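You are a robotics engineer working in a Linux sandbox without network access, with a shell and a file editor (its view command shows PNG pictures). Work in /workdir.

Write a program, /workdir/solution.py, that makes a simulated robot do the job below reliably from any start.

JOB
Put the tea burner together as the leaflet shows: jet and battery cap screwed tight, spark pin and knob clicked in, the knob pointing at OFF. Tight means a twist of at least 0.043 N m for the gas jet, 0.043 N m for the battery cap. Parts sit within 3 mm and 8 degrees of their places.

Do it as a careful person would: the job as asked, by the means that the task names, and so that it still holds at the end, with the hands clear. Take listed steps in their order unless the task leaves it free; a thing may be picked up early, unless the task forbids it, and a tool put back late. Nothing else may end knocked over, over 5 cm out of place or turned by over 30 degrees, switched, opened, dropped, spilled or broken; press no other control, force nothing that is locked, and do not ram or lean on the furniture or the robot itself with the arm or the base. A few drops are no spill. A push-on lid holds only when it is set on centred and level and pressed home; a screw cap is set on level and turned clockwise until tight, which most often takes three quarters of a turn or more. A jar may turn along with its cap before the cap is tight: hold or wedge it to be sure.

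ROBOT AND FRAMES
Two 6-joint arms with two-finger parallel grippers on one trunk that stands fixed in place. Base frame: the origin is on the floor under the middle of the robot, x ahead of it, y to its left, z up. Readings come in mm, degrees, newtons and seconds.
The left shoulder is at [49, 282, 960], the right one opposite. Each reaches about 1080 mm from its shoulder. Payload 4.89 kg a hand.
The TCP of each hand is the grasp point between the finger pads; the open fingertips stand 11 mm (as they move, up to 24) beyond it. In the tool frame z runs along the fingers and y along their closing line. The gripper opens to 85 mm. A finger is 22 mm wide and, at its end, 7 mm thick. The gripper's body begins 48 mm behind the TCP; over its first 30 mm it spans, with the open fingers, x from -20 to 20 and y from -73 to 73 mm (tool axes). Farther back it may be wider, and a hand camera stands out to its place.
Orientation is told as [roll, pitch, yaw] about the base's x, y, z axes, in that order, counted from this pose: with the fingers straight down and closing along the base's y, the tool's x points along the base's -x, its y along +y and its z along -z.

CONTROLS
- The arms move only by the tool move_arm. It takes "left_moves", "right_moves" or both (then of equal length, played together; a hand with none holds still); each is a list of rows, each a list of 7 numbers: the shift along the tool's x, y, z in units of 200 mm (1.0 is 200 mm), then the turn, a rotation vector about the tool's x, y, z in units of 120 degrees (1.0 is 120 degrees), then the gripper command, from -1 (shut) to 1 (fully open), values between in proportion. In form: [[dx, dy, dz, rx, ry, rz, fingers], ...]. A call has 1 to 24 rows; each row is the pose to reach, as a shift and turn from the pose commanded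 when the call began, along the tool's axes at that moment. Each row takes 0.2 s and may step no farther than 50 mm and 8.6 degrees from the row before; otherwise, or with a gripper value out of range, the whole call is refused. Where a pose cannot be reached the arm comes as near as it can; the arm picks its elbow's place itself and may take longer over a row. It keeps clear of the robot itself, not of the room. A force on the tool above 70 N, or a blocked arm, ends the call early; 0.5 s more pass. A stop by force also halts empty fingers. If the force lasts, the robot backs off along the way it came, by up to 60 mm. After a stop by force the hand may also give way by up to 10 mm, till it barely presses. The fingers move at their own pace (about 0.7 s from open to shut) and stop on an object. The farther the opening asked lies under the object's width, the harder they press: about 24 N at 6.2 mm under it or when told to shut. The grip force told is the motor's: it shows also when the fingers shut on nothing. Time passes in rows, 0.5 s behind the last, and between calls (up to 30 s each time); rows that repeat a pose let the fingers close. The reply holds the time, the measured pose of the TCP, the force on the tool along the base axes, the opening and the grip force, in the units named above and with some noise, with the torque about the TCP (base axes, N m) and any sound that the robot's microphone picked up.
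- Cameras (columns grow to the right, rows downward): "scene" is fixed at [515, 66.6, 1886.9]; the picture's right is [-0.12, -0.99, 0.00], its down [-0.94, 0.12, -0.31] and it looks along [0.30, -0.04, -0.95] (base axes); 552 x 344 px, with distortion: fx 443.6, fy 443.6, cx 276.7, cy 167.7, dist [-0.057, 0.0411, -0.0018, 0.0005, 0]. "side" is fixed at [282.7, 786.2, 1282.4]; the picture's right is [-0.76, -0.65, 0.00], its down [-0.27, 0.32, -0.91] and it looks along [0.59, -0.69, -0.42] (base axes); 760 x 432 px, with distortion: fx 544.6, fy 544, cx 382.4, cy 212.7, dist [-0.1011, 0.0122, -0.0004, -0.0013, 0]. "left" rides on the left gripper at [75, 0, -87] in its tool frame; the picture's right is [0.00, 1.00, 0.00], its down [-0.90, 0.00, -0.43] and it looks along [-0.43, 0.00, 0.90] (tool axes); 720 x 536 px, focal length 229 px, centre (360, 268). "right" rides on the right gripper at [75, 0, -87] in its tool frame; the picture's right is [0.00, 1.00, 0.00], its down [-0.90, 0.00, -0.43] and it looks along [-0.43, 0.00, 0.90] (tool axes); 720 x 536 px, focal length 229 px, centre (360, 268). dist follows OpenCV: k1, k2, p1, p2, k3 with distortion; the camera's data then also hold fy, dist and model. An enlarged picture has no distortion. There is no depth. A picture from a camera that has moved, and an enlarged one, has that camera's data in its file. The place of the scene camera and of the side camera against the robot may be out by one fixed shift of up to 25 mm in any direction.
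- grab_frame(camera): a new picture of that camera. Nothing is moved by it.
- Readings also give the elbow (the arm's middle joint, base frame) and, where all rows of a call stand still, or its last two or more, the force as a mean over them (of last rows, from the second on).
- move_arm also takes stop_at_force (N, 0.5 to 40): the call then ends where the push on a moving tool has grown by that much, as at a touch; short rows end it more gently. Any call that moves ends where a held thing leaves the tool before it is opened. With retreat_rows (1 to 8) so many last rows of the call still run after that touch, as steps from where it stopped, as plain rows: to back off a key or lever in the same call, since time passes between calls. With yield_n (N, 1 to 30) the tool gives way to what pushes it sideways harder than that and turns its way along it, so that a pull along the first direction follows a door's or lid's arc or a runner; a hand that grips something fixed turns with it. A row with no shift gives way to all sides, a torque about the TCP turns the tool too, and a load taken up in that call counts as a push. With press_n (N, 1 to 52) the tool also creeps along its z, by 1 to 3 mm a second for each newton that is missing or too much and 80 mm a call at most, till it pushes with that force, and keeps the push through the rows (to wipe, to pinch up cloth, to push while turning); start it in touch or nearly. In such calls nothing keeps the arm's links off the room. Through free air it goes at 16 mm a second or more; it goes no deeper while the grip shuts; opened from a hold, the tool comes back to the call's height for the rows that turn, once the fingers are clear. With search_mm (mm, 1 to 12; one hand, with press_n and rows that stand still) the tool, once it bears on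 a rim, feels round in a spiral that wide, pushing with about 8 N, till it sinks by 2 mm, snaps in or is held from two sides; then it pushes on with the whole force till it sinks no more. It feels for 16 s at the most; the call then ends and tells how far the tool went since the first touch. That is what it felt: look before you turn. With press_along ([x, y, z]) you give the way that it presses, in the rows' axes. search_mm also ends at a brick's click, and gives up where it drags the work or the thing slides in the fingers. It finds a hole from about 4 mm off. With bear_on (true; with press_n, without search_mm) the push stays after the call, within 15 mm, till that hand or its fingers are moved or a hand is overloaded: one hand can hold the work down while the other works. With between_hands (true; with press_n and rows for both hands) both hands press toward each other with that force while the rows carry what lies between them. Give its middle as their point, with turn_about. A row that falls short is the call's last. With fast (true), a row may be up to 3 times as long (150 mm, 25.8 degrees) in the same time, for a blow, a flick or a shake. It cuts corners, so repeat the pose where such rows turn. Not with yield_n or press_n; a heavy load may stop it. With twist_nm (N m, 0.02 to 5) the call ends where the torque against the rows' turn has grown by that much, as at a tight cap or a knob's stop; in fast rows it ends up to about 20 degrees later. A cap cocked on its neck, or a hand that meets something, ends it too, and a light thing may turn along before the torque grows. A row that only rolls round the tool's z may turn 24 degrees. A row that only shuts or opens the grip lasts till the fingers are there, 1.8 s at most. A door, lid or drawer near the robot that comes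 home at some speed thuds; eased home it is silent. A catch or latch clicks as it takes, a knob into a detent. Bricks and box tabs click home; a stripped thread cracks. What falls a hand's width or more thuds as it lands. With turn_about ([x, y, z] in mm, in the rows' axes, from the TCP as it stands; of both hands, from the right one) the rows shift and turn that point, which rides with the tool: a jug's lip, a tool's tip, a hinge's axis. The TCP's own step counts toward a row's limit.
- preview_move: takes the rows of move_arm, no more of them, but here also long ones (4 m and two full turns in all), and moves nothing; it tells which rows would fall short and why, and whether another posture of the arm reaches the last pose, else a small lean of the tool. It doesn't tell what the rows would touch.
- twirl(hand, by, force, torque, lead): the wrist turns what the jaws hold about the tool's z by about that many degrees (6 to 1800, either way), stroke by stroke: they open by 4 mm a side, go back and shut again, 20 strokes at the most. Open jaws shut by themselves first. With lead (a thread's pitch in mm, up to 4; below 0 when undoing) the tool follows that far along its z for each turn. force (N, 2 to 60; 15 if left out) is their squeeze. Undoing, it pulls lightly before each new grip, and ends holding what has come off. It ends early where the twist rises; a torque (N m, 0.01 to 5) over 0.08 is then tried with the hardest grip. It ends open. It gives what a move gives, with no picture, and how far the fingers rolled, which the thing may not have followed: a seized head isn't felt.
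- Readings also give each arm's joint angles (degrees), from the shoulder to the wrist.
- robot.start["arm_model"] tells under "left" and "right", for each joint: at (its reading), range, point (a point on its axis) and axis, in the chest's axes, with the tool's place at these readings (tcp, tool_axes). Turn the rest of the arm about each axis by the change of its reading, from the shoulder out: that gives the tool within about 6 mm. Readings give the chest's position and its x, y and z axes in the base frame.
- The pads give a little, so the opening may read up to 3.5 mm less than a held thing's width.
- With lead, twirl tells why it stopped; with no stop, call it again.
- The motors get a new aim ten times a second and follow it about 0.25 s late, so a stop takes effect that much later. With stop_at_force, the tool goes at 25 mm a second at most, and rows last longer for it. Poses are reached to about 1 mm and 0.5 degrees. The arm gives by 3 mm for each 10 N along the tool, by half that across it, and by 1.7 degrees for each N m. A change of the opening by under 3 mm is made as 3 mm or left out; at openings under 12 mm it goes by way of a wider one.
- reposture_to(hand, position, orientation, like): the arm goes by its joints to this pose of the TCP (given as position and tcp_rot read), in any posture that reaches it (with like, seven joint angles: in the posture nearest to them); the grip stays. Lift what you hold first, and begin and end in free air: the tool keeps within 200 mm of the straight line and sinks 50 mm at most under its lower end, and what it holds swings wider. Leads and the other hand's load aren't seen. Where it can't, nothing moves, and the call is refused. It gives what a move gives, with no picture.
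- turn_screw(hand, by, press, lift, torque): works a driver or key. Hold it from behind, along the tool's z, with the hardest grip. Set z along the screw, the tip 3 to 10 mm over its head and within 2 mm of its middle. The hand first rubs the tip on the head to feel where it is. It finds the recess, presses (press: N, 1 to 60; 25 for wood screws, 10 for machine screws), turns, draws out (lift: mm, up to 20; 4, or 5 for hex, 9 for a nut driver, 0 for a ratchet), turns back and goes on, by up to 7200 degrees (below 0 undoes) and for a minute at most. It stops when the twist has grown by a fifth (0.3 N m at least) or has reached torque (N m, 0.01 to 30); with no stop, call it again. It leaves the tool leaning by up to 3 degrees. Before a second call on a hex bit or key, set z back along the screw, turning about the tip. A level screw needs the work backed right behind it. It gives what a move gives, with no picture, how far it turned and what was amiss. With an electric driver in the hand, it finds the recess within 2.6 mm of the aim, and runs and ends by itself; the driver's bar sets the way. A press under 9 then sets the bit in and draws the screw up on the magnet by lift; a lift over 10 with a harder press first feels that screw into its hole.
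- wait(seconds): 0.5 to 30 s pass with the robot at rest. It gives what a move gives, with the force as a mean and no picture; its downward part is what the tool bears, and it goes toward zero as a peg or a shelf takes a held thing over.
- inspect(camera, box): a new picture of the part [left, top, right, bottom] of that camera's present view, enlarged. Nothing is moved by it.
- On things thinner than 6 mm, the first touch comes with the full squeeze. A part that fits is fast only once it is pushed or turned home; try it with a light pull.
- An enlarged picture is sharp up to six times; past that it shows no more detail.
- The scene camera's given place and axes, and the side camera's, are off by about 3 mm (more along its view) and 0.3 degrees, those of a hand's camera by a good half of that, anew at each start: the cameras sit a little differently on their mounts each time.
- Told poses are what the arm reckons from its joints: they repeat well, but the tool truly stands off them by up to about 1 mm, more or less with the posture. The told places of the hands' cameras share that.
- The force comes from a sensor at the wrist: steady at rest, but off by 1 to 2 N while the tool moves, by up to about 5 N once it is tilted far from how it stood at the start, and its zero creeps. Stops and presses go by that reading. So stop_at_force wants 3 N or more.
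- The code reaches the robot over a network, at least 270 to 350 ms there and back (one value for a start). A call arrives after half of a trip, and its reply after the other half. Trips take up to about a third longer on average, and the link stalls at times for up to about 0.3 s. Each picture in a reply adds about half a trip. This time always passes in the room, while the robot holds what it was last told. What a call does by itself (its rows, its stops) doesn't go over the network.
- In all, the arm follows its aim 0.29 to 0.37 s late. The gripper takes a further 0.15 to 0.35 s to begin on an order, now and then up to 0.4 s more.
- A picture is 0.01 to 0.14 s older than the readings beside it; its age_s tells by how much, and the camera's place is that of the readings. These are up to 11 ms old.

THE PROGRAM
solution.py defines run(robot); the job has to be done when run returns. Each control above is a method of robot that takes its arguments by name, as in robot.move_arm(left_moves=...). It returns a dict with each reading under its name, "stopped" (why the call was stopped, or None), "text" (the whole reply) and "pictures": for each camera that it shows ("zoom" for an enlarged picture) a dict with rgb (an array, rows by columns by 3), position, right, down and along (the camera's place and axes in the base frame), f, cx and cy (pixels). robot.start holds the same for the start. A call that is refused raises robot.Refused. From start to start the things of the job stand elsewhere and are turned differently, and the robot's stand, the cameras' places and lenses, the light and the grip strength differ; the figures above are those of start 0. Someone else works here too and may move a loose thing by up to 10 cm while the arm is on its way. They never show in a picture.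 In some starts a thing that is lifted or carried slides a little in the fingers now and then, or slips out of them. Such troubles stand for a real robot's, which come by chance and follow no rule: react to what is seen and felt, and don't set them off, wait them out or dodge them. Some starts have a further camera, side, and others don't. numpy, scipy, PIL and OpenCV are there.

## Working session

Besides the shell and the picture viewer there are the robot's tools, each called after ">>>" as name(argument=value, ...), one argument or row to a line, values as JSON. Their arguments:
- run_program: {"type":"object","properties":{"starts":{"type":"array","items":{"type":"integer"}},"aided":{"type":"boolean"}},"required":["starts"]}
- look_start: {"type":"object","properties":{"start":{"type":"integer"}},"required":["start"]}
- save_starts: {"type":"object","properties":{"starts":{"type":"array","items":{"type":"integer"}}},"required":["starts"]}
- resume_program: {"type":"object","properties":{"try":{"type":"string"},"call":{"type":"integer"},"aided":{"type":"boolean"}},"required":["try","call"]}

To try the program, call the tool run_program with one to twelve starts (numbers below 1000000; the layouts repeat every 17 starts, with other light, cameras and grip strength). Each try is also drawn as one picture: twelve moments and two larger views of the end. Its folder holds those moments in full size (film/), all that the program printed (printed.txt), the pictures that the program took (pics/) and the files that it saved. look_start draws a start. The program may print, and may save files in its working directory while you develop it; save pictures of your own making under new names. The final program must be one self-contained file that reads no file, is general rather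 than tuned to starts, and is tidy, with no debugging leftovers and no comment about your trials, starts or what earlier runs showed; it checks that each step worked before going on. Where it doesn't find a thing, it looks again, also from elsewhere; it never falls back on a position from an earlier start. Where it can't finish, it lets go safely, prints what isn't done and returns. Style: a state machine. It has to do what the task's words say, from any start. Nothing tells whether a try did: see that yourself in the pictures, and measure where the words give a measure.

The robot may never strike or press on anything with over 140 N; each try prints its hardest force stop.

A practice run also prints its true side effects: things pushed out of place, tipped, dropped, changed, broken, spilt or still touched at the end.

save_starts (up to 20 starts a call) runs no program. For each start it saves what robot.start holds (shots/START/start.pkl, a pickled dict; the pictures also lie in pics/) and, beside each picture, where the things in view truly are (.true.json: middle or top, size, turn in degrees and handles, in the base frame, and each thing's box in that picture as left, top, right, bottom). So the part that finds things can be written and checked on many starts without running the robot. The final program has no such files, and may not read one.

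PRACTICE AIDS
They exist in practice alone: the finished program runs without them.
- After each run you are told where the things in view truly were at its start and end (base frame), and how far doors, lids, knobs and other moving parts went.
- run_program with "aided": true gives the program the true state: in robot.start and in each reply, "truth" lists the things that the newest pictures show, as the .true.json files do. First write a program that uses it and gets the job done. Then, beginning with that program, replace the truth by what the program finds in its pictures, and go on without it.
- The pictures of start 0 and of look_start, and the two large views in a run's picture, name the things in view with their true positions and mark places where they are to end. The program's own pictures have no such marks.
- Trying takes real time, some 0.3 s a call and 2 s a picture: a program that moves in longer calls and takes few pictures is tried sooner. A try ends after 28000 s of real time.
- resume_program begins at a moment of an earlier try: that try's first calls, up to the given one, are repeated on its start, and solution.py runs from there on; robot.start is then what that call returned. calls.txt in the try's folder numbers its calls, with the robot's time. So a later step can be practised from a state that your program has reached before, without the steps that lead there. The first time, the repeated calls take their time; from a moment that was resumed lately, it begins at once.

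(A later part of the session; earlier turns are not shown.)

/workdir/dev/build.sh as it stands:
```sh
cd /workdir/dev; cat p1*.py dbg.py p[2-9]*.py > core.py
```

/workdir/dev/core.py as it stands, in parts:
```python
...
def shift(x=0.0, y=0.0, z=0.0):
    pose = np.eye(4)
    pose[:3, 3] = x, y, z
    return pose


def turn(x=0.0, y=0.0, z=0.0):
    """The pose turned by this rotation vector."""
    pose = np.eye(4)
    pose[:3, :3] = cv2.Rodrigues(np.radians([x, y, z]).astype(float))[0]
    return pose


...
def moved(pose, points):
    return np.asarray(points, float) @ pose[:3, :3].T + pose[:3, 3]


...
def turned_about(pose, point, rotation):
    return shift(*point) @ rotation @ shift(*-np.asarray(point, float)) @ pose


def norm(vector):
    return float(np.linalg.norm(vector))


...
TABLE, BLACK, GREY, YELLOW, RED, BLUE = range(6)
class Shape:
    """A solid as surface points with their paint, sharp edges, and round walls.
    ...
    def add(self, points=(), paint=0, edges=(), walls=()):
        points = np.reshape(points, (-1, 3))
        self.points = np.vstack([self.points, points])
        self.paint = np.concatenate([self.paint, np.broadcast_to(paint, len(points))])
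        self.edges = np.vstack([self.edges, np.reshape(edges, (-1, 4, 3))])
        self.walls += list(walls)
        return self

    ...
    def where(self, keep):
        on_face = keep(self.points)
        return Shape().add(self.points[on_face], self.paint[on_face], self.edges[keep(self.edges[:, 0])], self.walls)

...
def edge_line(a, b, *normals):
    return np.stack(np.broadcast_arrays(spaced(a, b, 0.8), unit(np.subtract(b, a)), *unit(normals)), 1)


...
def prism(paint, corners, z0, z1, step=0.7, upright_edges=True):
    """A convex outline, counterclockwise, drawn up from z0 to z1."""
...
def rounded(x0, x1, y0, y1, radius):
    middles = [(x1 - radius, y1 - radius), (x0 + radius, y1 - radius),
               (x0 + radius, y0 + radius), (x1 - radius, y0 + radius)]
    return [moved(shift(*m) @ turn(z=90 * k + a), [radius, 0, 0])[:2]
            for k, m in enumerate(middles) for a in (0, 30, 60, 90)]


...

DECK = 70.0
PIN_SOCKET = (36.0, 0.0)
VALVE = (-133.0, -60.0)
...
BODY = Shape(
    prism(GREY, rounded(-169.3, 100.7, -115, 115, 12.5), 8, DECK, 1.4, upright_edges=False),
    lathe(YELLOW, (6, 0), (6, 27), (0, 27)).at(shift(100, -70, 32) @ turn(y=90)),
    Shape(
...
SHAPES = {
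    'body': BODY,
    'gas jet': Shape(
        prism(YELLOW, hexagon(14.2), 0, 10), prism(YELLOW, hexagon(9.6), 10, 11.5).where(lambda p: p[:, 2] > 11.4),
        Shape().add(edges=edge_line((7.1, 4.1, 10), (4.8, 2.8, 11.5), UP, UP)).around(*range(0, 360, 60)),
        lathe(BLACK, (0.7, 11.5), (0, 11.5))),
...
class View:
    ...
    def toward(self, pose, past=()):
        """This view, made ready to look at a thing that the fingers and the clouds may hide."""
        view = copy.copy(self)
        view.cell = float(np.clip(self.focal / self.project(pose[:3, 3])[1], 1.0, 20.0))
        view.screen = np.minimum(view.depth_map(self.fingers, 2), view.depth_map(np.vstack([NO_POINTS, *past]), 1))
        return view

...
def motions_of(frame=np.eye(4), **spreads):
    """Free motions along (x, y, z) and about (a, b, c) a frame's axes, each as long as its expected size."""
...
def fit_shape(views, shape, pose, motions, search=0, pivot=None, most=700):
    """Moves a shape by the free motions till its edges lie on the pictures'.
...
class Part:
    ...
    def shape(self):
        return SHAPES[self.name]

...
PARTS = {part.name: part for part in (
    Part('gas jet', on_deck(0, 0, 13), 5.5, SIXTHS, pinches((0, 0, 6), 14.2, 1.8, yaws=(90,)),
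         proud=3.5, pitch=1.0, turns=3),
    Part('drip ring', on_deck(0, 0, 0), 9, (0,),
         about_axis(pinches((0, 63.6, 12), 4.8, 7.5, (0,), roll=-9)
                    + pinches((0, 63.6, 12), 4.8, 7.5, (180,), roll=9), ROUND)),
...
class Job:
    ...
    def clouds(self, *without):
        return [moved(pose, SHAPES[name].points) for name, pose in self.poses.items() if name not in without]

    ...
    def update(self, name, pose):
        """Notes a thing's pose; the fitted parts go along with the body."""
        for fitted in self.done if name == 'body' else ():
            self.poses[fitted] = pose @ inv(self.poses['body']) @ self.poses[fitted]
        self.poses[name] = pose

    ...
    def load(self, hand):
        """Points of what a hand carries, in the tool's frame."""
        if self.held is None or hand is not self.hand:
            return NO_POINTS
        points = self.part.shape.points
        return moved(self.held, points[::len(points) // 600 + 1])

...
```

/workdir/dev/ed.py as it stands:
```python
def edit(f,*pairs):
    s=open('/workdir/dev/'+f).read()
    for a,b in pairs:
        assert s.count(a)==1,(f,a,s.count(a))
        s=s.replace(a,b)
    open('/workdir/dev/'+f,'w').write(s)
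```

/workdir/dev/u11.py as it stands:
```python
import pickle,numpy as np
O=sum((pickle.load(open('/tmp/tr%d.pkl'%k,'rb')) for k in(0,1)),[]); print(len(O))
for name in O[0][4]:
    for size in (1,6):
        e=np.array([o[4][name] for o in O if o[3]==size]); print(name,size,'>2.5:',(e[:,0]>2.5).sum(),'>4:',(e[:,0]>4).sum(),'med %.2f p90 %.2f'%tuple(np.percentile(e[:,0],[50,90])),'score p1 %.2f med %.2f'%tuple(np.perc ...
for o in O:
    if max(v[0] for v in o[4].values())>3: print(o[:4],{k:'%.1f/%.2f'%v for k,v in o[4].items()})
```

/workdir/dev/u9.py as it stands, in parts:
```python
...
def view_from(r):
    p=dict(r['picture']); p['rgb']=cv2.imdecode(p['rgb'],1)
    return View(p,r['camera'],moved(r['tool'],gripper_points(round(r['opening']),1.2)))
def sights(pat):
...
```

```bash
cd /workdir/dev; python - <<'P'
from ed import edit
edit('p3_parts.py',("""    prism(GREY, rounded(-169.3, 100.7, -115, 115, 12.5), 8, DECK, 1.4, upright_edges=False),
""","""    prism(GREY, rounded(FRONT, 100.7, -115, 115, 12.5), 8, DECK, 1.4, upright_edges=False).where(lambda p: p[:, 2] > 9),
    Shape().add(edges=np.vstack([edge_line(a, b, (-1, 0, 0), (-1, 0, 0)) for a, b in zip(LABEL, np.roll(LABEL, 1, 0))])),
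"""),("""DECK = 70.0
""","""DECK, FRONT = 70.0, -169.3
LABEL = [(FRONT, -100, 24), (FRONT, 100, 24), (FRONT, 100, 54), (FRONT, -100, 54)]
"""))
P
awk 'length>120' p3*.py; sh build.sh
cat > u12.py <<'P'
from u9 import *
import core,time
out=[]; k=int(sys.argv[1]); rng=np.random.default_rng(k+10); S=SHAPES['body']
for i,(run,n,job,r,w) in enumerate(sights('0[23]*_*')):
    if i%2!=k or int(run[:3])<23: continue
    part=PARTS[job.todo[0]]; wide=view_from(w); close=view_from(r)
    held=[x for x in r['fits'] if x[0] in('held','slid')][-1][2]
    ref=[x for x in w['fits']+r['fits'] if x[1]=='body'][-1][2].copy(); ref[2,3]=job.poses['body'][2,3]
    job.update('body',ref); past=job.clouds('body')+[moved(held,part.shape.points)]; focus=ref@part.seat
    vw,vc=wide.toward(focus,past),close.toward(focus,past)
    for size in (1,6):
        a=rng.uniform(0,6.28); prior=turned_about(shift(size*np.cos(a),size*np.sin(a))@ref,focus[:3,3],turn(z=rng.uniform(-1,1)*size/5)); res={}
        f=lambda V,reach,search,p=prior:fit_shape(V,S,p,motions_of(x=reach,y=reach,c=reach/5,z=.3),search,focus[:3,3])
        R={'w':f([vw],8,2),'near':f([vw],2,2),'both':f([vw,vc],8,2),'w3':f([vw],8,3)}
        R['max']=max(R['w'],R['near'],key=lambda e:e[1])
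        for name,(B,s) in R.items(): res[name]=(norm((B@part.seat-focus)[:2,3]),s)
        out.append((run,n,part.name,size,res))
pickle.dump(out,open('/tmp/tr%d.pkl'%k,'wb'))
P
(OMP_NUM_THREADS=1 python u12.py 0 & OMP_NUM_THREADS=1 python u12.py 1; wait); python u11.py | cut -c1-220
```

```text
    Shape().add(edges=np.vstack([edge_line(a, b, (-1, 0, 0), (-1, 0, 0)) for a, b in zip(LABEL, np.roll(LABEL, 1, 0))])),
644
w 1 >2.5: 3 >4: 1 med 0.38 p90 0.86 score p1 0.44 med 0.61
w 6 >2.5: 7 >4: 2 med 0.40 p90 0.97 score p1 0.41 med 0.61
near 1 >2.5: 0 >4: 0 med 0.37 p90 0.82 score p1 0.44 med 0.61
near 6 >2.5: 218 >4: 145 med 3.65 p90 6.34 score p1 0.08 med 0.39
both 1 >2.5: 10 >4: 7 med 0.28 p90 0.78 score p1 0.45 med 0.65
both 6 >2.5: 11 >4: 6 med 0.27 p90 0.78 score p1 0.42 med 0.65
w3 1 >2.5: 2 >4: 0 med 0.38 p90 0.86 score p1 0.44 med 0.61
w3 6 >2.5: 3 >4: 1 med 0.39 p90 0.84 score p1 0.41 med 0.61
max 1 >2.5: 2 >4: 0 med 0.38 p90 0.82 score p1 0.45 med 0.61
max 6 >2.5: 6 >4: 3 med 0.40 p90 0.97 score p1 0.42 med 0.61
('023_start28', 75, 'spark pin', 6) {'w': '0.8/0.50', 'near': '4.9/0.34', 'both': '0.1/0.57', 'w3': '0.2/0.54', 'max': '0.8/0.50'}
('023_start28', 103, 'flame ring', 6) {'w': '0.0/0.61', 'near': '4.3/0.17', 'both': '0.1/0.66', 'w3': '0.0/0.61', 'max': '0.0/0.61'}
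('023_start28', 130, 'pan support', 6) {'w': '0.2/0.62', 'near': '4.9/0.11', 'both': '0.2/0.65', 'w3': '0.2/0.62', 'max': '0.2/0.62'}
('023_start28', 157, 'knob collar', 6) {'w': '0.4/0.71', 'near': '0.3/0.70', 'both': '0.3/0.75', 'w3': '4.4/0.58', 'max': '0.4/0.71'}
('023_start28', 186, 'battery', 6) {'w': '0.7/0.61', 'near': '3.9/0.36', 'both': '0.3/0.67', 'w3': '0.7/0.60', 'max': '0.7/0.61'}
('023_start29', 16, 'gas jet', 6) {'w': '0.3/0.62', 'near': '7.0/0.22', 'both': '0.0/0.65', 'w3': '0.3/0.62', 'max': '0.3/0.62'}
('023_start29', 64, 'spark pin', 6) {'w': '0.5/0.56', 'near': '5.6/0.12', 'both': '0.2/0.58', 'w3': '0.3/0.58', 'max': '0.5/0.56'}
('023_start29', 92, 'flame ring', 6) {'w': '0.0/0.61', 'near': '5.0/0.09', 'both': '0.1/0.63', 'w3': '0.0/0.62', 'max': '0.0/0.61'}
('023_start29', 175, 'battery', 6) {'w': '0.5/0.68', 'near': '3.4/0.41', 'both': '0.2/0.72', 'w3': '0.5/0.68', 'max': '0.5/0.68'}
('023_start30', 15, 'gas jet', 6) {'w': '0.6/0.57', 'near': '4.6/0.27', 'both': '0.5/0.69', 'w3': '0.6/0.57', 'max': '0.6/0.57'}
('023_start30', 76, 'spark pin', 6) {'w': '1.2/0.50', 'near': '3.8/0.14', 'both': '1.0/0.55', 'w3': '1.2/0.50', 'max': '1.2/0.50'}
('023_start30', 139, 'pan support', 6) {'w': '0.3/0.52', 'near': '6.4/0.29', 'both': '0.2/0.60', 'w3': '0.3/0.52', 'max': '0.3/0.52'}
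('023_start30', 166, 'knob collar', 6) {'w': '0.5/0.71', 'near': '6.9/0.33', 'both': '0.4/0.73', 'w3': '0.5/0.71', 'max': '0.5/0.71'}
('023_start32', 15, 'gas jet', 6) {'w': '0.6/0.49', 'near': '4.7/0.22', 'both': '0.3/0.57', 'w3': '0.6/0.50', 'max': '0.6/0.49'}
('023_start32', 78, 'spark pin', 6) {'w': '0.2/0.69', 'near': '3.6/0.45', 'both': '0.2/0.73', 'w3': '0.2/0.69', 'max': '0.2/0.69'}
('023_start32', 160, 'knob collar', 6) {'w': '0.4/0.64', 'near': '4.8/0.48', 'both': '0.3/0.66', 'w3': '0.4/0.64', 'max': '0.4/0.64'}
('023_start32', 188, 'battery', 6) {'w': '6.6/0.38', 'near': '5.5/0.38', 'both': '0.3/0.68', 'w3': '0.6/0.60', 'max': '6.6/0.38'}
('023_start33', 15, 'gas jet', 6) {'w': '0.3/0.51', 'near': '4.8/0.16', 'both': '0.1/0.64', 'w3': '0.3/0.51', 'max': '0.3/0.51'}
('023_start33', 76, 'spark pin', 6) {'w': '0.6/0.68', 'near': '5.5/0.22', 'both': '0.6/0.71', 'w3': '0.6/0.68', 'max': '0.6/0.68'}
('023_start33', 158, 'knob collar', 6) {'w': '0.4/0.72', 'near': '5.8/0.28', 'both': '0.3/0.74', 'w3': '0.4/0.72', 'max': '0.4/0.72'}
('023_start33', 187, 'battery', 6) {'w': '0.5/0.67', 'near': '5.5/0.43', 'both': '0.3/0.73', 'w3': '0.5/0.67', 'max': '0.5/0.67'}
('023_start35', 15, 'gas jet', 6) {'w': '0.4/0.56', 'near': '3.1/0.30', 'both': '0.1/0.58', 'w3': '0.4/0.56', 'max': '0.4/0.56'}
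('023_start35', 150, 'pan support', 6) {'w': '1.0/0.50', 'near': '5.1/0.33', 'both': '0.1/0.55', 'w3': '0.9/0.50', 'max': '1.0/0.50'}
('023_start35', 235, 'battery', 6) {'w': '0.8/0.48', 'near': '6.6/0.31', 'both': '0.3/0.58', 'w3': '0.8/0.48', 'max': '0.8/0.48'}
('023_start43', 86, 'spark pin', 6) {'w': '0.6/0.63', 'near': '5.2/0.20', 'both': '0.5/0.68', 'w3': '0.6/0.63', 'max': '0.6/0.63'}
('023_start43', 176, 'knob collar', 6) {'w': '2.8/0.43', 'near': '4.1/0.61', 'both': '0.2/0.80', 'w3': '0.3/0.78', 'max': '4.1/0.61'}
('023_start43', 205, 'battery', 6) {'w': '0.4/0.75', 'near': '3.3/0.46', 'both': '0.2/0.78', 'w3': '0.4/0.75', 'max': '0.4/0.75'}
('023_start48', 16, 'gas jet', 6) {'w': '0.5/0.61', 'near': '4.1/0.34', 'both': '0.3/0.64', 'w3': '0.5/0.61', 'max': '0.5/0.61'}
('023_start48', 74, 'spark pin', 6) {'w': '4.0/0.37', 'near': '5.5/0.25', 'both': '0.4/0.64', 'w3': '0.5/0.56', 'max': '4.0/0.37'}
('023_start48', 102, 'flame ring', 1) {'w': '0.0/0.56', 'near': '0.0/0.56', 'both': '3.4/0.50', 'w3': '0.0/0.56', 'max': '0.0/0.56'}
('023_start48', 102, 'flame ring', 6) {'w': '0.0/0.56', 'near': '0.2/0.55', 'both': '3.5/0.50', 'w3': '0.0/0.56', 'max': '0.0/0.56'}
('023_start48', 129, 'pan support', 6) {'w': '0.6/0.62', 'near': '4.5/0.27', 'both': '0.5/0.60', 'w3': '0.6/0.62', 'max': '0.6/0.62'}
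('023_start48', 156, 'knob collar', 6) {'w': '0.3/0.69', 'near': '4.5/0.48', 'both': '0.2/0.68', 'w3': '0.3/0.69', 'max': '0.3/0.69'}
('024_start38', 286, 'trivet', 6) {'w': '0.0/0.71', 'near': '7.1/0.09', 'both': '0.1/0.75', 'w3': '0.0/0.71', 'max': '0.0/0.71'}
('024_start38', 314, 'gas knob', 6) {'w': '1.8/0.54', 'near': '5.1/0.42', 'both': '0.7/0.61', 'w3': '0.8/0.58', 'max': '1.8/0.54'}
('024_start40', 35, 'gas jet', 6) {'w': '0.4/0.67', 'near': '7.2/0.10', 'both': '0.1/0.68', 'w3': '0.3/0.67', 'max': '0.4/0.67'}
('024_start46', 49, 'drip ring', 6) {'w': '0.3/0.64', 'near': '3.0/0.46', 'both': '0.2/0.68', 'w3': '0.3/0.64', 'max': '0.3/0.64'}
('024_start46', 311, 'gas knob', 6) {'w': '0.5/0.59', 'near': '6.0/0.15', 'both': '0.4/0.62', 'w3': '0.5/0.59', 'max': '0.5/0.59'}
('025_start36', 57, 'gas jet', 6) {'w': '0.6/0.57', 'near': '7.1/0.22', 'both': '0.2/0.63', 'w3': '0.6/0.57', 'max': '0.6/0.57'}
('028_start53', 102, 'drip ring', 6) {'w': '0.4/0.68', 'near': '4.2/0.48', 'both': '0.3/0.72', 'w3': '0.4/0.67', 'max': '0.4/0.68'}
('028_start53', 165, 'burner cup', 6) {'w': '0.3/0.64', 'near': '4.6/0.14', 'both': '0.2/0.72', 'w3': '0.3/0.64', 'max': '0.3/0.64'}
('028_start53', 305, 'gas knob', 6) {'w': '0.7/0.48', 'near': '5.4/0.16', 'both': '0.7/0.52', 'w3': '0.8/0.49', 'max': '0.7/0.48'}
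('028_start57', 178, 'flame ring', 6) {'w': '0.0/0.60', 'near': '3.2/0.44', 'both': '3.1/0.48', 'w3': '0.0/0.60', 'max': '0.0/0.60'}
('028_start57', 224, 'pan support', 6) {'w': '0.8/0.58', 'near': '5.2/0.23', 'both': '0.6/0.58', 'w3': '0.8/0.57', 'max': '0.8/0.58'}
('028_start57', 279, 'knob collar', 6) {'w': '0.4/0.71', 'near': '4.3/0.38', 'both': '0.3/0.72', 'w3': '0.4/0.71', 'max': '0.4/0.71'}
('028_start63', 15, 'gas jet', 6) {'w': '0.7/0.62', 'near': '5.3/0.24', 'both': '0.4/0.63', 'w3': '0.7/0.62', 'max': '0.7/0.62'}
('028_start63', 113, 'spark pin', 6) {'w': '1.3/0.47', 'near': '3.5/0.26', 'both': '1.3/0.58', 'w3': '1.2/0.47', 'max': '1.3/0.47'}
('028_start63', 225, 'pan support', 6) {'w': '1.5/0.52', 'near': '6.3/0.15', 'both': '0.3/0.51', 'w3': '1.5/0.52', 'max': '1.5/0.52'}
('028_start63', 252, 'knob collar', 6) {'w': '3.5/0.38', 'near': '2.1/0.55', 'both': '0.2/0.73', 'w3': '0.4/0.72', 'max': '2.1/0.55'}
('029_start59', 15, 'gas jet', 6) {'w': '0.4/0.61', 'near': '4.0/0.25', 'both': '0.2/0.66', 'w3': '0.4/0.61', 'max': '0.4/0.61'}
('029_start59', 238, 'pan support', 6) {'w': '2.0/0.40', 'near': '4.8/0.27', 'both': '1.2/0.40', 'w3': '2.0/0.35', 'max': '2.0/0.40'}
('029_start59', 266, 'knob collar', 6) {'w': '0.3/0.75', 'near': '4.1/0.41', 'both': '0.2/0.79', 'w3': '0.3/0.75', 'max': '0.3/0.75'}
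('029_start62', 35, 'gas jet', 6) {'w': '0.5/0.63', 'near': '3.7/0.34', 'both': '0.2/0.63', 'w3': '0.5/0.62', 'max': '0.5/0.63'}
('029_start62', 247, 'pan support', 6) {'w': '0.5/0.59', 'near': '7.5/0.18', 'both': '0.3/0.62', 'w3': '0.5/0.59', 'max': '0.5/0.59'}
('029_start62', 314, 'knob collar', 6) {'w': '0.3/0.73', 'near': '3.9/0.55', 'both': '0.3/0.76', 'w3': '0.3/0.73', 'max': '0.3/0.73'}
('029_start65', 16, 'gas jet', 6) {'w': '0.5/0.55', 'near': '4.0/0.29', 'both': '0.2/0.59', 'w3': '0.5/0.55', 'max': '0.5/0.55'}
('029_start65', 68, 'drip ring', 6) {'w': '0.3/0.61', 'near': '4.1/0.47', 'both': '0.3/0.64', 'w3': '0.4/0.61', 'max': '0.3/0.61'}
('029_start65', 172, 'burner cap', 6) {'w': '0.1/0.53', 'near': '6.0/0.34', 'both': '0.1/0.59', 'w3': '0.0/0.53', 'max': '0.1/0.53'}
('029_start65', 293, 'gas knob', 6) {'w': '1.3/0.55', 'near': '4.8/0.33', 'both': '1.2/0.61', 'w3': '1.3/0.56', 'max': '1.3/0.55'}
('030_start22', 109, 'gas jet', 6) {'w': '0.7/0.44', 'near': '3.6/0.22', 'both': '0.3/0.62', 'w3': '0.7/0.45', 'max': '0.7/0.44'}
('030_start22', 306, 'burner cup', 6) {'w': '0.4/0.62', 'near': '5.3/0.12', 'both': '0.2/0.67', 'w3': '0.4/0.62', 'max': '0.4/0.62'}
('030_start22', 399, 'gas knob', 6) {'w': '1.2/0.69', 'near': '4.2/0.40', 'both': '0.9/0.77', 'w3': '1.2/0.69', 'max': '1.2/0.69'}
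('030_start31', 128, 'burner cap', 1) {'w': '0.0/0.58', 'near': '0.0/0.58', 'both': '6.7/0.48', 'w3': '0.0/0.58', 'max': '0.0/0.58'}
('030_start31', 128, 'burner cap', 6) {'w': '0.0/0.58', 'near': '0.6/0.26', 'both': '6.7/0.47', 'w3': '0.0/0.58', 'max': '0.0/0.58'}
('030_start31', 156, 'trivet', 6) {'w': '0.0/0.65', 'near': '3.8/0.44', 'both': '0.0/0.70', 'w3': '0.0/0.64', 'max': '0.0/0.65'}
('030_start31', 212, 'gas knob', 6) {'w': '0.7/0.69', 'near': '5.1/0.35', 'both': '0.6/0.71', 'w3': '0.7/0.70', 'max': '0.7/0.69'}
('030_start31', 241, 'battery cap', 6) {'w': '0.4/0.60', 'near': '7.4/0.05', 'both': '0.4/0.63', 'w3': '0.4/0.61', 'max': '0.4/0.60'}
('030_start39', 66, 'drip ring', 6) {'w': '1.0/0.59', 'near': '4.1/0.23', 'both': '0.8/0.61', 'w3': '1.0/0.59', 'max': '1.0/0.59'}
('030_start39', 159, 'burner cap', 6) {'w': '0.0/0.56', 'near': '7.0/0.07', 'both': '0.2/0.58', 'w3': '0.0/0.56', 'max': '0.0/0.56'}
('030_start39', 253, 'gas knob', 1) {'w': '3.3/0.63', 'near': '0.9/0.57', 'both': '0.7/0.68', 'w3': '3.3/0.63', 'max': '3.3/0.63'}
('030_start39', 253, 'gas knob', 6) {'w': '3.3/0.63', 'near': '8.7/0.22', 'both': '0.7/0.68', 'w3': '3.3/0.63', 'max': '3.3/0.63'}
('030_start65', 50, 'drip ring', 6) {'w': '0.2/0.56', 'near': '7.1/0.40', 'both': '0.1/0.61', 'w3': '0.2/0.56', 'max': '0.2/0.56'}
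('030_start65', 90, 'burner cup', 6) {'w': '0.3/0.52', 'near': '3.4/0.38', 'both': '0.3/0.50', 'w3': '0.3/0.52', 'max': '0.3/0.52'}
('030_start65', 164, 'burner cap', 6) {'w': '0.0/0.53', 'near': '6.0/0.37', 'both': '0.2/0.59', 'w3': '0.0/0.54', 'max': '0.0/0.53'}
('030_start65', 193, 'trivet', 6) {'w': '0.0/0.60', 'near': '4.0/0.33', 'both': '0.1/0.66', 'w3': '0.0/0.60', 'max': '0.0/0.60'}
('030_start65', 231, 'gas knob', 6) {'w': '1.0/0.56', 'near': '5.2/0.32', 'both': '1.1/0.62', 'w3': '1.0/0.56', 'max': '1.0/0.56'}
('030_start65', 260, 'battery cap', 6) {'w': '0.4/0.61', 'near': '5.9/0.27', 'both': '0.4/0.62', 'w3': '0.4/0.61', 'max': '0.4/0.61'}
('031_start22', 66, 'drip ring', 6) {'w': '0.3/0.64', 'near': '4.0/0.31', 'both': '0.2/0.68', 'w3': '0.3/0.65', 'max': '0.3/0.64'}
('031_start22', 141, 'burner cap', 6) {'w': '0.0/0.59', 'near': '3.5/0.18', 'both': '0.2/0.63', 'w3': '0.0/0.59', 'max': '0.0/0.59'}
('031_start22', 168, 'trivet', 6) {'w': '2.0/0.73', 'near': '4.1/0.47', 'both': '2.0/0.77', 'w3': '0.0/0.58', 'max': '2.0/0.73'}
('031_start22', 207, 'gas knob', 6) {'w': '0.4/0.78', 'near': '5.5/0.39', 'both': '0.4/0.78', 'w3': '0.4/0.78', 'max': '0.4/0.78'}
('031_start22', 237, 'battery cap', 6) {'w': '0.5/0.82', 'near': '6.9/0.04', 'both': '0.2/0.83', 'w3': '0.5/0.82', 'max': '0.5/0.82'}
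('031_start49', 120, 'burner cap', 6) {'w': '0.0/0.59', 'near': '4.3/0.44', 'both': '0.2/0.60', 'w3': '0.1/0.59', 'max': '0.0/0.59'}
('031_start49', 176, 'gas knob', 1) {'w': '7.3/0.38', 'near': '0.3/0.58', 'both': '0.1/0.66', 'w3': '0.3/0.58', 'max': '0.3/0.58'}
('031_start49', 176, 'gas knob', 6) {'w': '0.2/0.59', 'near': '7.2/0.18', 'both': '0.1/0.66', 'w3': '0.3/0.58', 'max': '0.2/0.59'}
('031_start49', 220, 'battery cap', 6) {'w': '0.7/0.77', 'near': '4.1/0.39', 'both': '0.6/0.74', 'w3': '0.7/0.77', 'max': '0.7/0.77'}
('031_start50', 102, 'drip ring', 6) {'w': '0.1/0.69', 'near': '6.1/0.12', 'both': '0.1/0.73', 'w3': '0.1/0.69', 'max': '0.1/0.69'}
('031_start50', 131, 'burner cup', 6) {'w': '0.2/0.65', 'near': '6.1/0.36', 'both': '0.2/0.72', 'w3': '0.3/0.65', 'max': '0.2/0.65'}
('031_start50', 157, 'burner cap', 6) {'w': '0.0/0.63', 'near': '3.2/0.44', 'both': '0.1/0.67', 'w3': '0.0/0.63', 'max': '0.0/0.63'}
('031_start50', 184, 'trivet', 6) {'w': '0.0/0.67', 'near': '4.9/0.14', 'both': '0.1/0.69', 'w3': '0.0/0.67', 'max': '0.0/0.67'}
('031_start51', 68, 'drip ring', 6) {'w': '1.0/0.66', 'near': '4.8/0.29', 'both': '1.0/0.63', 'w3': '1.0/0.65', 'max': '1.0/0.66'}
('031_start51', 110, 'burner cup', 6) {'w': '0.1/0.56', 'near': '4.9/0.22', 'both': '0.2/0.65', 'w3': '0.2/0.56', 'max': '0.1/0.56'}
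('031_start51', 180, 'trivet', 6) {'w': '0.0/0.61', 'near': '4.7/0.40', 'both': '0.2/0.63', 'w3': '0.0/0.61', 'max': '0.0/0.61'}
('031_start51', 208, 'gas knob', 6) {'w': '0.4/0.64', 'near': '3.3/0.34', 'both': '0.4/0.69', 'w3': '0.4/0.64', 'max': '0.4/0.64'}
('033_start201', 96, 'spark pin', 6) {'w': '0.8/0.53', 'near': '5.1/0.34', 'both': '0.7/0.64', 'w3': '0.8/0.41', 'max': '0.8/0.53'}
('033_start201', 124, 'flame ring', 1) {'w': '0.0/0.60', 'near': '0.0/0.60', 'both': '3.2/0.53', 'w3': '0.0/0.60', 'max': '0.0/0.60'}
('033_start201', 124, 'flame ring', 6) {'w': '0.0/0.60', 'near': '2.6/0.46', 'both': '3.3/0.52', 'w3': '0.0/0.60', 'max': '0.0/0.60'}
('033_start208', 15, 'gas jet', 6) {'w': '0.3/0.52', 'near': '4.0/0.19', 'both': '0.3/0.58', 'w3': '0.4/0.52', 'max': '0.3/0.52'}
('033_start208', 138, 'flame ring', 6) {'w': '0.0/0.60', 'near': '6.1/0.07', 'both': '0.3/0.62', 'w3': '0.0/0.60', 'max': '0.0/0.60'}
('033_start208', 173, 'pan support', 6) {'w': '0.6/0.58', 'near': '3.1/0.19', 'both': '0.4/0.61', 'w3': '0.6/0.58', 'max': '0.6/0.58'}
('033_start208', 200, 'knob collar', 6) {'w': '0.3/0.70', 'near': '4.2/0.38', 'both': '0.3/0.73', 'w3': '0.3/0.70', 'max': '0.3/0.70'}
('033_start208', 237, 'battery', 6) {'w': '0.6/0.53', 'near': '4.5/0.26', 'both': '0.3/0.65', 'w3': '0.5/0.53', 'max': '0.6/0.53'}
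('023_start28', 144, 'trivet', 6) {'w': '0.0/0.68', 'near': '3.7/0.44', 'both': '0.1/0.74', 'w3': '0.0/0.69', 'max': '0.0/0.68'}
('023_start28', 171, 'gas knob', 6) {'w': '0.3/0.61', 'near': '7.4/0.43', 'both': '0.1/0.68', 'w3': '0.4/0.61', 'max': '0.3/0.61'}
('023_start28', 200, 'battery cap', 6) {'w': '0.8/0.75', 'near': '4.0/0.43', 'both': '0.7/0.74', 'w3': '0.8/0.75', 'max': '0.8/0.75'}
('023_start29', 50, 'drip ring', 6) {'w': '0.2/0.69', 'near': '4.7/0.15', 'both': '0.2/0.74', 'w3': '0.2/0.70', 'max': '0.2/0.69'}
('023_start29', 132, 'trivet', 6) {'w': '0.0/0.65', 'near': '3.8/0.49', 'both': '0.1/0.65', 'w3': '0.0/0.65', 'max': '0.0/0.65'}
('023_start30', 62, 'drip ring', 6) {'w': '0.4/0.62', 'near': '6.2/0.45', 'both': '0.4/0.62', 'w3': '0.4/0.62', 'max': '0.4/0.62'}
('023_start30', 91, 'burner cup', 6) {'w': '1.0/0.54', 'near': '3.5/0.15', 'both': '0.7/0.59', 'w3': '1.0/0.53', 'max': '1.0/0.54'}
('023_start30', 152, 'trivet', 1) {'w': '2.2/0.57', 'near': '0.6/0.47', 'both': '4.2/0.48', 'w3': '2.1/0.57', 'max': '2.2/0.57'}
('023_start30', 152, 'trivet', 6) {'w': '2.1/0.57', 'near': '2.1/0.57', 'both': '4.3/0.48', 'w3': '2.1/0.57', 'max': '2.1/0.57'}
('023_start30', 180, 'gas knob', 6) {'w': '1.0/0.62', 'near': '6.4/0.20', 'both': '0.5/0.68', 'w3': '1.0/0.62', 'max': '1.0/0.62'}
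('023_start30', 207, 'battery cap', 6) {'w': '0.7/0.77', 'near': '3.4/0.27', 'both': '0.6/0.75', 'w3': '0.7/0.78', 'max': '0.7/0.77'}
('023_start32', 93, 'burner cup', 6) {'w': '0.1/0.55', 'near': '4.1/0.10', 'both': '0.2/0.60', 'w3': '0.1/0.55', 'max': '0.1/0.55'}
('023_start32', 119, 'burner cap', 6) {'w': '0.0/0.58', 'near': '4.6/0.42', 'both': '7.6/0.40', 'w3': '0.0/0.58', 'max': '0.0/0.58'}
('023_start32', 174, 'gas knob', 6) {'w': '0.1/0.64', 'near': '5.3/0.49', 'both': '0.2/0.69', 'w3': '0.1/0.64', 'max': '0.1/0.64'}
('023_start32', 202, 'battery cap', 6) {'w': '0.8/0.78', 'near': '4.6/0.28', 'both': '0.6/0.76', 'w3': '0.8/0.78', 'max': '0.8/0.78'}
('023_start33', 91, 'burner cup', 6) {'w': '0.3/0.59', 'near': '6.5/0.11', 'both': '0.3/0.66', 'w3': '0.3/0.59', 'max': '0.3/0.59'}
('023_start33', 117, 'burner cap', 6) {'w': '0.0/0.60', 'near': '6.2/0.08', 'both': '0.1/0.60', 'w3': '0.0/0.60', 'max': '0.0/0.60'}
('023_start33', 144, 'trivet', 6) {'w': '0.0/0.72', 'near': '5.5/0.11', 'both': '0.1/0.71', 'w3': '0.0/0.72', 'max': '0.0/0.72'}
('023_start33', 172, 'gas knob', 6) {'w': '0.4/0.71', 'near': '6.1/0.16', 'both': '0.3/0.73', 'w3': '0.4/0.71', 'max': '0.4/0.71'}
('023_start35', 49, 'drip ring', 6) {'w': '0.5/0.55', 'near': '3.1/0.40', 'both': '0.4/0.56', 'w3': '0.5/0.55', 'max': '0.5/0.55'}
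('023_start35', 102, 'burner cup', 6) {'w': '0.7/0.57', 'near': '4.3/0.08', 'both': '0.5/0.59', 'w3': '0.7/0.56', 'max': '0.7/0.57'}
('023_start35', 164, 'trivet', 6) {'w': '0.0/0.56', 'near': '4.7/0.43', 'both': '0.3/0.57', 'w3': '0.0/0.56', 'max': '0.0/0.56'}
('023_start35', 249, 'battery cap', 6) {'w': '0.8/0.77', 'near': '7.1/0.37', 'both': '0.5/0.77', 'w3': '1.5/0.66', 'max': '0.8/0.77'}
('023_start43', 162, 'trivet', 6) {'w': '0.0/0.69', 'near': '3.2/0.48', 'both': '0.1/0.73', 'w3': '0.0/0.69', 'max': '0.0/0.69'}
('023_start43', 190, 'gas knob', 6) {'w': '0.6/0.69', 'near': '5.5/0.33', 'both': '0.2/0.75', 'w3': '0.6/0.69', 'max': '0.6/0.69'}
('023_start43', 218, 'battery cap', 6) {'w': '0.6/0.79', 'near': '5.0/0.25', 'both': '0.3/0.78', 'w3': '0.6/0.79', 'max': '0.6/0.79'}
('023_start48', 89, 'burner cup', 6) {'w': '0.3/0.58', 'near': '7.0/0.09', 'both': '0.4/0.61', 'w3': '0.3/0.59', 'max': '0.3/0.58'}
('023_start48', 115, 'burner cap', 6) {'w': '0.0/0.59', 'near': '4.9/0.11', 'both': '0.1/0.63', 'w3': '0.0/0.59', 'max': '0.0/0.59'}
('023_start48', 143, 'trivet', 6) {'w': '0.0/0.65', 'near': '3.2/0.39', 'both': '0.1/0.68', 'w3': '0.0/0.64', 'max': '0.0/0.65'}
('023_start48', 222, 'battery cap', 6) {'w': '0.4/0.80', 'near': '3.6/0.38', 'both': '0.2/0.79', 'w3': '0.4/0.79', 'max': '0.4/0.80'}
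('024_start36', 48, 'gas jet', 6) {'w': '0.3/0.60', 'near': '3.7/0.25', 'both': '0.1/0.67', 'w3': '0.4/0.60', 'max': '0.3/0.60'}
('024_start38', 16, 'gas jet', 6) {'w': '0.5/0.63', 'near': '7.9/0.09', 'both': '0.3/0.68', 'w3': '0.5/0.63', 'max': '0.5/0.63'}
('024_start38', 300, 'knob collar', 6) {'w': '0.3/0.75', 'near': '4.5/0.39', 'both': '0.3/0.78', 'w3': '0.3/0.75', 'max': '0.3/0.75'}
('024_start38', 329, 'battery', 6) {'w': '0.5/0.57', 'near': '3.2/0.40', 'both': '0.3/0.68', 'w3': '0.5/0.57', 'max': '0.5/0.57'}
('024_start46', 186, 'flame ring', 6) {'w': '0.0/0.61', 'near': '4.5/0.43', 'both': '0.1/0.62', 'w3': '0.0/0.61', 'max': '0.0/0.61'}
('024_start46', 297, 'knob collar', 6) {'w': '0.3/0.72', 'near': '5.4/0.34', 'both': '0.2/0.74', 'w3': '0.3/0.72', 'max': '0.3/0.72'}
('025_start36', 51, 'gas jet', 6) {'w': '0.5/0.59', 'near': '5.3/0.24', 'both': '0.2/0.65', 'w3': '0.5/0.58', 'max': '0.5/0.59'}
('028_start53', 45, 'gas jet', 6) {'w': '0.3/0.54', 'near': '6.3/0.20', 'both': '0.2/0.62', 'w3': '0.3/0.54', 'max': '0.3/0.54'}
('028_start53', 179, 'flame ring', 6) {'w': '0.0/0.59', 'near': '6.0/0.38', 'both': '0.1/0.60', 'w3': '0.0/0.59', 'max': '0.0/0.59'}
('028_start53', 245, 'pan support', 6) {'w': '0.3/0.56', 'near': '3.7/0.33', 'both': '0.3/0.59', 'w3': '0.3/0.56', 'max': '0.3/0.56'}
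('028_start57', 16, 'gas jet', 6) {'w': '0.5/0.62', 'near': '6.8/0.09', 'both': '0.2/0.62', 'w3': '0.5/0.62', 'max': '0.5/0.62'}
('028_start57', 106, 'spark pin', 6) {'w': '0.8/0.62', 'near': '3.1/0.50', 'both': '0.7/0.63', 'w3': '0.8/0.61', 'max': '0.8/0.62'}
('028_start57', 146, 'burner cup', 6) {'w': '0.7/0.55', 'near': '7.2/0.08', 'both': '0.3/0.62', 'w3': '0.7/0.55', 'max': '0.7/0.55'}
('028_start57', 265, 'trivet', 6) {'w': '0.0/0.68', 'near': '4.0/0.52', 'both': '0.1/0.66', 'w3': '0.0/0.68', 'max': '0.0/0.68'}
('028_start57', 312, 'gas knob', 6) {'w': '0.9/0.68', 'near': '4.5/0.42', 'both': '0.8/0.67', 'w3': '0.9/0.68', 'max': '0.9/0.68'}
('028_start63', 70, 'drip ring', 6) {'w': '0.5/0.61', 'near': '6.8/0.08', 'both': '0.3/0.63', 'w3': '0.4/0.60', 'max': '0.5/0.61'}
('028_start63', 128, 'burner cup', 6) {'w': '0.2/0.57', 'near': '4.1/0.38', 'both': '0.2/0.62', 'w3': '0.2/0.57', 'max': '0.2/0.57'}
('028_start63', 192, 'burner cap', 6) {'w': '0.0/0.58', 'near': '4.9/0.40', 'both': '0.2/0.60', 'w3': '0.0/0.58', 'max': '0.0/0.58'}
('028_start63', 238, 'trivet', 6) {'w': '2.7/0.54', 'near': '6.4/0.23', 'both': '2.6/0.58', 'w3': '2.7/0.54', 'max': '2.7/0.54'}
('029_start59', 66, 'drip ring', 6) {'w': '0.7/0.61', 'near': '5.5/0.27', 'both': '0.8/0.62', 'w3': '0.7/0.61', 'max': '0.7/0.61'}
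('029_start59', 205, 'burner cap', 6) {'w': '0.0/0.64', 'near': '6.7/0.40', 'both': '0.1/0.66', 'w3': '0.0/0.65', 'max': '0.0/0.64'}
('029_start59', 299, 'gas knob', 1) {'w': '0.8/0.69', 'near': '0.8/0.69', 'both': '5.1/0.42', 'w3': '0.8/0.69', 'max': '0.8/0.69'}
('029_start59', 299, 'gas knob', 6) {'w': '0.8/0.69', 'near': '4.5/0.25', 'both': '0.5/0.74', 'w3': '0.8/0.69', 'max': '0.8/0.69'}
('029_start59', 394, 'battery cap', 6) {'w': '0.9/0.79', 'near': '3.6/0.28', 'both': '0.9/0.79', 'w3': '0.9/0.79', 'max': '0.9/0.79'}
('029_start62', 188, 'burner cup', 6) {'w': '0.2/0.62', 'near': '5.9/0.16', 'both': '0.1/0.70', 'w3': '0.2/0.62', 'max': '0.2/0.62'}
('029_start62', 214, 'burner cap', 6) {'w': '0.0/0.61', 'near': '4.9/0.19', 'both': '0.2/0.62', 'w3': '0.0/0.61', 'max': '0.0/0.61'}
('029_start62', 281, 'trivet', 6) {'w': '0.0/0.68', 'near': '3.9/0.24', 'both': '0.1/0.73', 'w3': '0.0/0.68', 'max': '0.0/0.68'}
('029_start62', 328, 'gas knob', 1) {'w': '1.9/0.58', 'near': '1.8/0.58', 'both': '4.6/0.50', 'w3': '1.9/0.58', 'max': '1.8/0.58'}
('029_start62', 328, 'gas knob', 6) {'w': '1.9/0.59', 'near': '4.1/0.46', 'both': '2.8/0.54', 'w3': '1.9/0.58', 'max': '1.9/0.59'}
('029_start62', 376, 'battery cap', 6) {'w': '0.8/0.76', 'near': '3.3/0.43', 'both': '0.4/0.76', 'w3': '0.8/0.75', 'max': '0.8/0.76'}
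('029_start65', 140, 'flame ring', 1) {'w': '0.0/0.52', 'near': '0.0/0.52', 'both': '4.5/0.45', 'w3': '0.0/0.52', 'max': '0.0/0.52'}
('029_start65', 140, 'flame ring', 6) {'w': '0.0/0.52', 'near': '5.5/0.10', 'both': '4.5/0.45', 'w3': '0.0/0.52', 'max': '0.0/0.52'}
('029_start65', 308, 'battery', 6) {'w': '0.2/0.59', 'near': '3.4/0.45', 'both': '0.2/0.66', 'w3': '0.2/0.59', 'max': '0.2/0.59'}
('030_start22', 15, 'gas jet', 6) {'w': '1.2/0.42', 'near': '3.6/0.13', 'both': '0.2/0.51', 'w3': '0.5/0.41', 'max': '1.2/0.42'}
('030_start22', 291, 'spark pin', 6) {'w': '0.7/0.70', 'near': '4.7/0.20', 'both': '0.7/0.72', 'w3': '0.7/0.70', 'max': '0.7/0.70'}
('030_start22', 346, 'pan support', 6) {'w': '0.4/0.76', 'near': '7.2/0.16', 'both': '0.3/0.77', 'w3': '0.4/0.76', 'max': '0.4/0.76'}
('030_start22', 373, 'knob collar', 6) {'w': '0.4/0.70', 'near': '6.3/0.30', 'both': '0.4/0.75', 'w3': '0.4/0.71', 'max': '0.4/0.70'}
('030_start22', 415, 'battery', 6) {'w': '3.2/0.52', 'near': '6.6/0.26', 'both': '0.2/0.75', 'w3': '0.3/0.76', 'max': '3.2/0.52'}
('030_start31', 16, 'gas jet', 6) {'w': '0.5/0.64', 'near': '4.2/0.12', 'both': '0.3/0.67', 'w3': '0.5/0.64', 'max': '0.5/0.64'}
('030_start31', 115, 'flame ring', 1) {'w': '0.0/0.61', 'near': '0.0/0.61', 'both': '4.4/0.52', 'w3': '0.0/0.61', 'max': '0.0/0.61'}
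('030_start31', 115, 'flame ring', 6) {'w': '0.1/0.61', 'near': '0.1/0.61', 'both': '11.3/0.18', 'w3': '0.0/0.61', 'max': '0.1/0.61'}
('030_start31', 169, 'knob collar', 6) {'w': '0.3/0.72', 'near': '6.0/0.27', 'both': '0.1/0.71', 'w3': '0.3/0.72', 'max': '0.3/0.72'}
('030_start31', 227, 'battery', 6) {'w': '0.4/0.71', 'near': '3.0/0.48', 'both': '0.3/0.73', 'w3': '0.4/0.70', 'max': '0.4/0.71'}
('030_start39', 15, 'gas jet', 6) {'w': '0.8/0.49', 'near': '4.4/0.24', 'both': '0.2/0.49', 'w3': '0.8/0.48', 'max': '0.8/0.49'}
('030_start39', 173, 'pan support', 6) {'w': '0.1/0.67', 'near': '6.8/0.17', 'both': '0.1/0.70', 'w3': '0.1/0.66', 'max': '0.1/0.67'}
('030_start65', 16, 'gas jet', 6) {'w': '0.4/0.55', 'near': '5.2/0.21', 'both': '0.1/0.59', 'w3': '0.4/0.55', 'max': '0.4/0.55'}
('030_start65', 75, 'spark pin', 6) {'w': '0.2/0.55', 'near': '3.3/0.32', 'both': '0.5/0.66', 'w3': '0.5/0.56', 'max': '0.2/0.55'}
('030_start65', 103, 'flame ring', 1) {'w': '0.0/0.52', 'near': '0.0/0.51', 'both': '4.5/0.45', 'w3': '0.0/0.52', 'max': '0.0/0.52'}
('030_start65', 103, 'flame ring', 6) {'w': '0.0/0.52', 'near': '6.0/0.09', 'both': '4.5/0.44', 'w3': '0.0/0.52', 'max': '0.0/0.52'}
('030_start65', 206, 'knob collar', 6) {'w': '0.2/0.62', 'near': '6.0/0.24', 'both': '0.2/0.65', 'w3': '0.2/0.63', 'max': '0.2/0.62'}
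('030_start65', 245, 'battery', 6) {'w': '0.3/0.59', 'near': '6.0/0.20', 'both': '0.2/0.64', 'w3': '0.3/0.58', 'max': '0.3/0.59'}
('031_start22', 15, 'gas jet', 6) {'w': '1.1/0.42', 'near': '5.3/0.24', 'both': '0.3/0.53', 'w3': '0.5/0.41', 'max': '1.1/0.42'}
('031_start22', 100, 'spark pin', 6) {'w': '0.6/0.69', 'near': '5.5/0.36', 'both': '0.6/0.70', 'w3': '0.6/0.69', 'max': '0.6/0.69'}
('031_start22', 182, 'knob collar', 6) {'w': '0.4/0.73', 'near': '5.0/0.20', 'both': '0.4/0.76', 'w3': '0.4/0.73', 'max': '0.4/0.73'}
('031_start49', 15, 'gas jet', 6) {'w': '0.2/0.61', 'near': '8.5/0.30', 'both': '0.1/0.64', 'w3': '0.2/0.61', 'max': '0.2/0.61'}
('031_start49', 107, 'flame ring', 6) {'w': '0.0/0.59', 'near': '6.4/0.11', 'both': '0.2/0.59', 'w3': '0.0/0.59', 'max': '0.0/0.59'}
('031_start49', 162, 'knob collar', 6) {'w': '0.4/0.69', 'near': '3.9/0.54', 'both': '0.3/0.71', 'w3': '0.4/0.69', 'max': '0.4/0.69'}
('031_start49', 207, 'battery', 6) {'w': '0.8/0.53', 'near': '3.5/0.36', 'both': '0.3/0.62', 'w3': '0.8/0.53', 'max': '0.8/0.53'}
('031_start50', 31, 'gas jet', 6) {'w': '0.4/0.51', 'near': '3.9/0.15', 'both': '0.2/0.63', 'w3': '0.4/0.50', 'max': '0.4/0.51'}
('031_start50', 116, 'spark pin', 6) {'w': '0.1/0.69', 'near': '4.1/0.37', 'both': '0.1/0.72', 'w3': '0.1/0.68', 'max': '0.1/0.69'}
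('031_start50', 171, 'pan support', 6) {'w': '0.2/0.64', 'near': '5.3/0.24', 'both': '0.2/0.67', 'w3': '0.2/0.64', 'max': '0.2/0.64'}
('031_start50', 198, 'knob collar', 6) {'w': '0.3/0.71', 'near': '4.4/0.37', 'both': '0.3/0.75', 'w3': '0.3/0.71', 'max': '0.3/0.71'}
('031_start50', 227, 'battery', 6) {'w': '0.6/0.61', 'near': '3.4/0.39', 'both': '0.3/0.69', 'w3': '0.6/0.61', 'max': '0.6/0.61'}
('031_start51', 95, 'spark pin', 6) {'w': '0.7/0.45', 'near': '4.9/0.19', 'both': '0.1/0.56', 'w3': '0.7/0.45', 'max': '0.7/0.45'}
('031_start51', 123, 'flame ring', 6) {'w': '0.0/0.59', 'near': '5.3/0.14', 'both': '0.3/0.61', 'w3': '0.0/0.59', 'max': '0.0/0.59'}
('031_start51', 150, 'pan support', 6) {'w': '0.4/0.60', 'near': '5.2/0.18', 'both': '0.3/0.61', 'w3': '0.4/0.60', 'max': '0.4/0.60'}
('031_start51', 223, 'battery', 6) {'w': '0.5/0.52', 'near': '4.3/0.30', 'both': '0.3/0.64', 'w3': '0.5/0.52', 'max': '0.5/0.52'}
('033_start201', 16, 'gas jet', 6) {'w': '0.4/0.62', 'near': '6.8/0.21', 'both': '0.1/0.64', 'w3': '0.4/0.62', 'max': '0.4/0.62'}
('033_start201', 71, 'drip ring', 6) {'w': '0.3/0.69', 'near': '6.3/0.48', 'both': '0.2/0.72', 'w3': '0.3/0.69', 'max': '0.3/0.69'}
('033_start201', 111, 'burner cup', 6) {'w': '0.4/0.63', 'near': '3.2/0.48', 'both': '0.3/0.64', 'w3': '0.4/0.63', 'max': '0.4/0.63'}
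('033_start201', 137, 'burner cap', 6) {'w': '0.0/0.61', 'near': '4.7/0.43', 'both': '0.0/0.66', 'w3': '0.0/0.61', 'max': '0.0/0.61'}
('033_start201', 165, 'trivet', 6) {'w': '0.0/0.64', 'near': '3.8/0.44', 'both': '0.1/0.72', 'w3': '0.0/0.64', 'max': '0.0/0.64'}
('033_start201', 244, 'battery cap', 6) {'w': '0.2/0.62', 'near': '6.7/0.34', 'both': '0.2/0.66', 'w3': '0.2/0.63', 'max': '0.2/0.62'}
('033_start208', 76, 'drip ring', 6) {'w': '0.6/0.61', 'near': '5.8/0.25', 'both': '0.6/0.62', 'w3': '0.6/0.61', 'max': '0.6/0.61'}
('033_start208', 125, 'burner cup', 6) {'w': '0.3/0.59', 'near': '3.4/0.18', 'both': '0.2/0.66', 'w3': '0.3/0.59', 'max': '0.3/0.59'}
('033_start208', 186, 'trivet', 6) {'w': '0.0/0.62', 'near': '5.2/0.42', 'both': '0.1/0.67', 'w3': '0.0/0.63', 'max': '0.0/0.62'}
('033_start208', 222, 'gas knob', 6) {'w': '0.5/0.59', 'near': '6.6/0.41', 'both': '0.2/0.60', 'w3': '0.5/0.60', 'max': '0.5/0.59'}
('033_start208', 250, 'battery cap', 6) {'w': '0.8/0.77', 'near': '6.1/0.29', 'both': '0.5/0.74', 'w3': '0.8/0.77', 'max': '0.8/0.77'}
```

```bash
cd /workdir/dev; python - <<'P'
import pickle,numpy as np
O=sum((pickle.load(open('/tmp/tr%d.pkl'%k,'rb')) for k in(0,1)),[])
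for combo in (('w','w3'),('w3','near'),('w','w3','near')):
    e=np.array([max((o[4][c] for c in combo),key=lambda v:v[1]) for o in O]); print(combo,(e[:,0]>2.5).sum(),(e[:,0]>4).sum(),[(o[:4],np.round(x,2).tolist()) for o,x in zip(O,e) if x[0]>2.5])
P
```

```text
('w', 'w3') 4 0 [(('030_start39', 253, 'gas knob', 1), [3.35, 0.63]), (('030_start39', 253, 'gas knob', 6), [3.31, 0.63]), (('028_start63', 238, 'trivet', 1), [2.64, 0.51]), (('028_start63', 238, 'trivet', 6), [2.68, 0.54])]
('w3', 'near') 5 0 [(('030_start39', 253, 'gas knob', 1), [3.35, 0.63]), (('030_start39', 253, 'gas knob', 6), [3.31, 0.63]), (('033_start208', 110, 'spark pin', 6), [2.99, 0.47]), (('028_start63', 238, 'trivet', 1), [2.6, 0.51]), (('028_start63', 238, 'trivet', 6), [2.68, 0.54])]
('w', 'w3', 'near') 4 0 [(('030_start39', 253, 'gas knob', 1), [3.35, 0.63]), (('030_start39', 253, 'gas knob', 6), [3.31, 0.63]), (('028_start63', 238, 'trivet', 1), [2.64, 0.51]), (('028_start63', 238, 'trivet', 6), [2.68, 0.54])]
```

```bash
cd /workdir; cat solution.py | head -30; ls runs | tail -20; grep -n "" runs/032_start201/calls.txt | sed -n '262,420p' | cut -c1-110 | awk 'NR%1==0' | head -40; wc -l runs/032_start201/calls.txt
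```

```text
def run(robot):
    s=robot.start
    print(s['text'][:1500])
    r=robot.inspect(camera='right',box=[270,200,450,334])
    r=robot.grab_frame(camera='scene')
    for t in r['truth']:
        if t['name'] in('battery','tea burner body','gas knob'): print({k:t[k] for k in ('name','centre','yaw','tilt','foot_top_z')})
030_start65
031_start22
031_start49
031_start50
031_start51
032_start200
032_start201
032_start202
032_start203
032_start204
032_start205
032_start206
032_start207
032_start208
032_start209
032_start210
032_start211
033_start201
033_start208
034_start201
262:262 605.3 s move_arm
263:263 608.8 s move_arm
264:264 611.6 s move_arm
265:265 612.0 s inspect
266:266 612.5 s inspect
267:267 632.1 s move_arm
268:268 634.1 s move_arm
269:269 634.4 s inspect
270:270 637.2 s move_arm
271:271 637.5 s inspect
272:272 645.8 s inspect
273:273 649.0 s preview_move
274:274 651.2 s move_arm
275:275 651.6 s inspect
276:276 654.6 s move_arm
277:277 656.4 s move_arm
278:278 658.3 s move_arm
279:279 660.1 s move_arm
280:280 661.5 s move_arm
281:281 663.7 s move_arm
282:282 666.5 s move_arm
283:283 666.8 s inspect
284:284 667.4 s inspect
285:285 685.1 s move_arm
286:286 687.0 s move_arm
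287:287 687.4 s inspect
288:288 690.2 s move_arm
289:289 690.5 s inspect
290:290 704.1 s move_arm
291:291 704.5 s preview_move
292:292 708.1 s move_arm
293:293 708.5 s inspect
294:294 711.5 s move_arm
295:295 714.0 s move_arm
296:296 715.7 s move_arm
297:297 717.1 s move_arm
298:298 720.7 s move_arm
299:299 723.5 s move_arm
300:300 723.9 s inspect
301:301 724.4 s inspect
399 runs/032_start201/calls.txt
```

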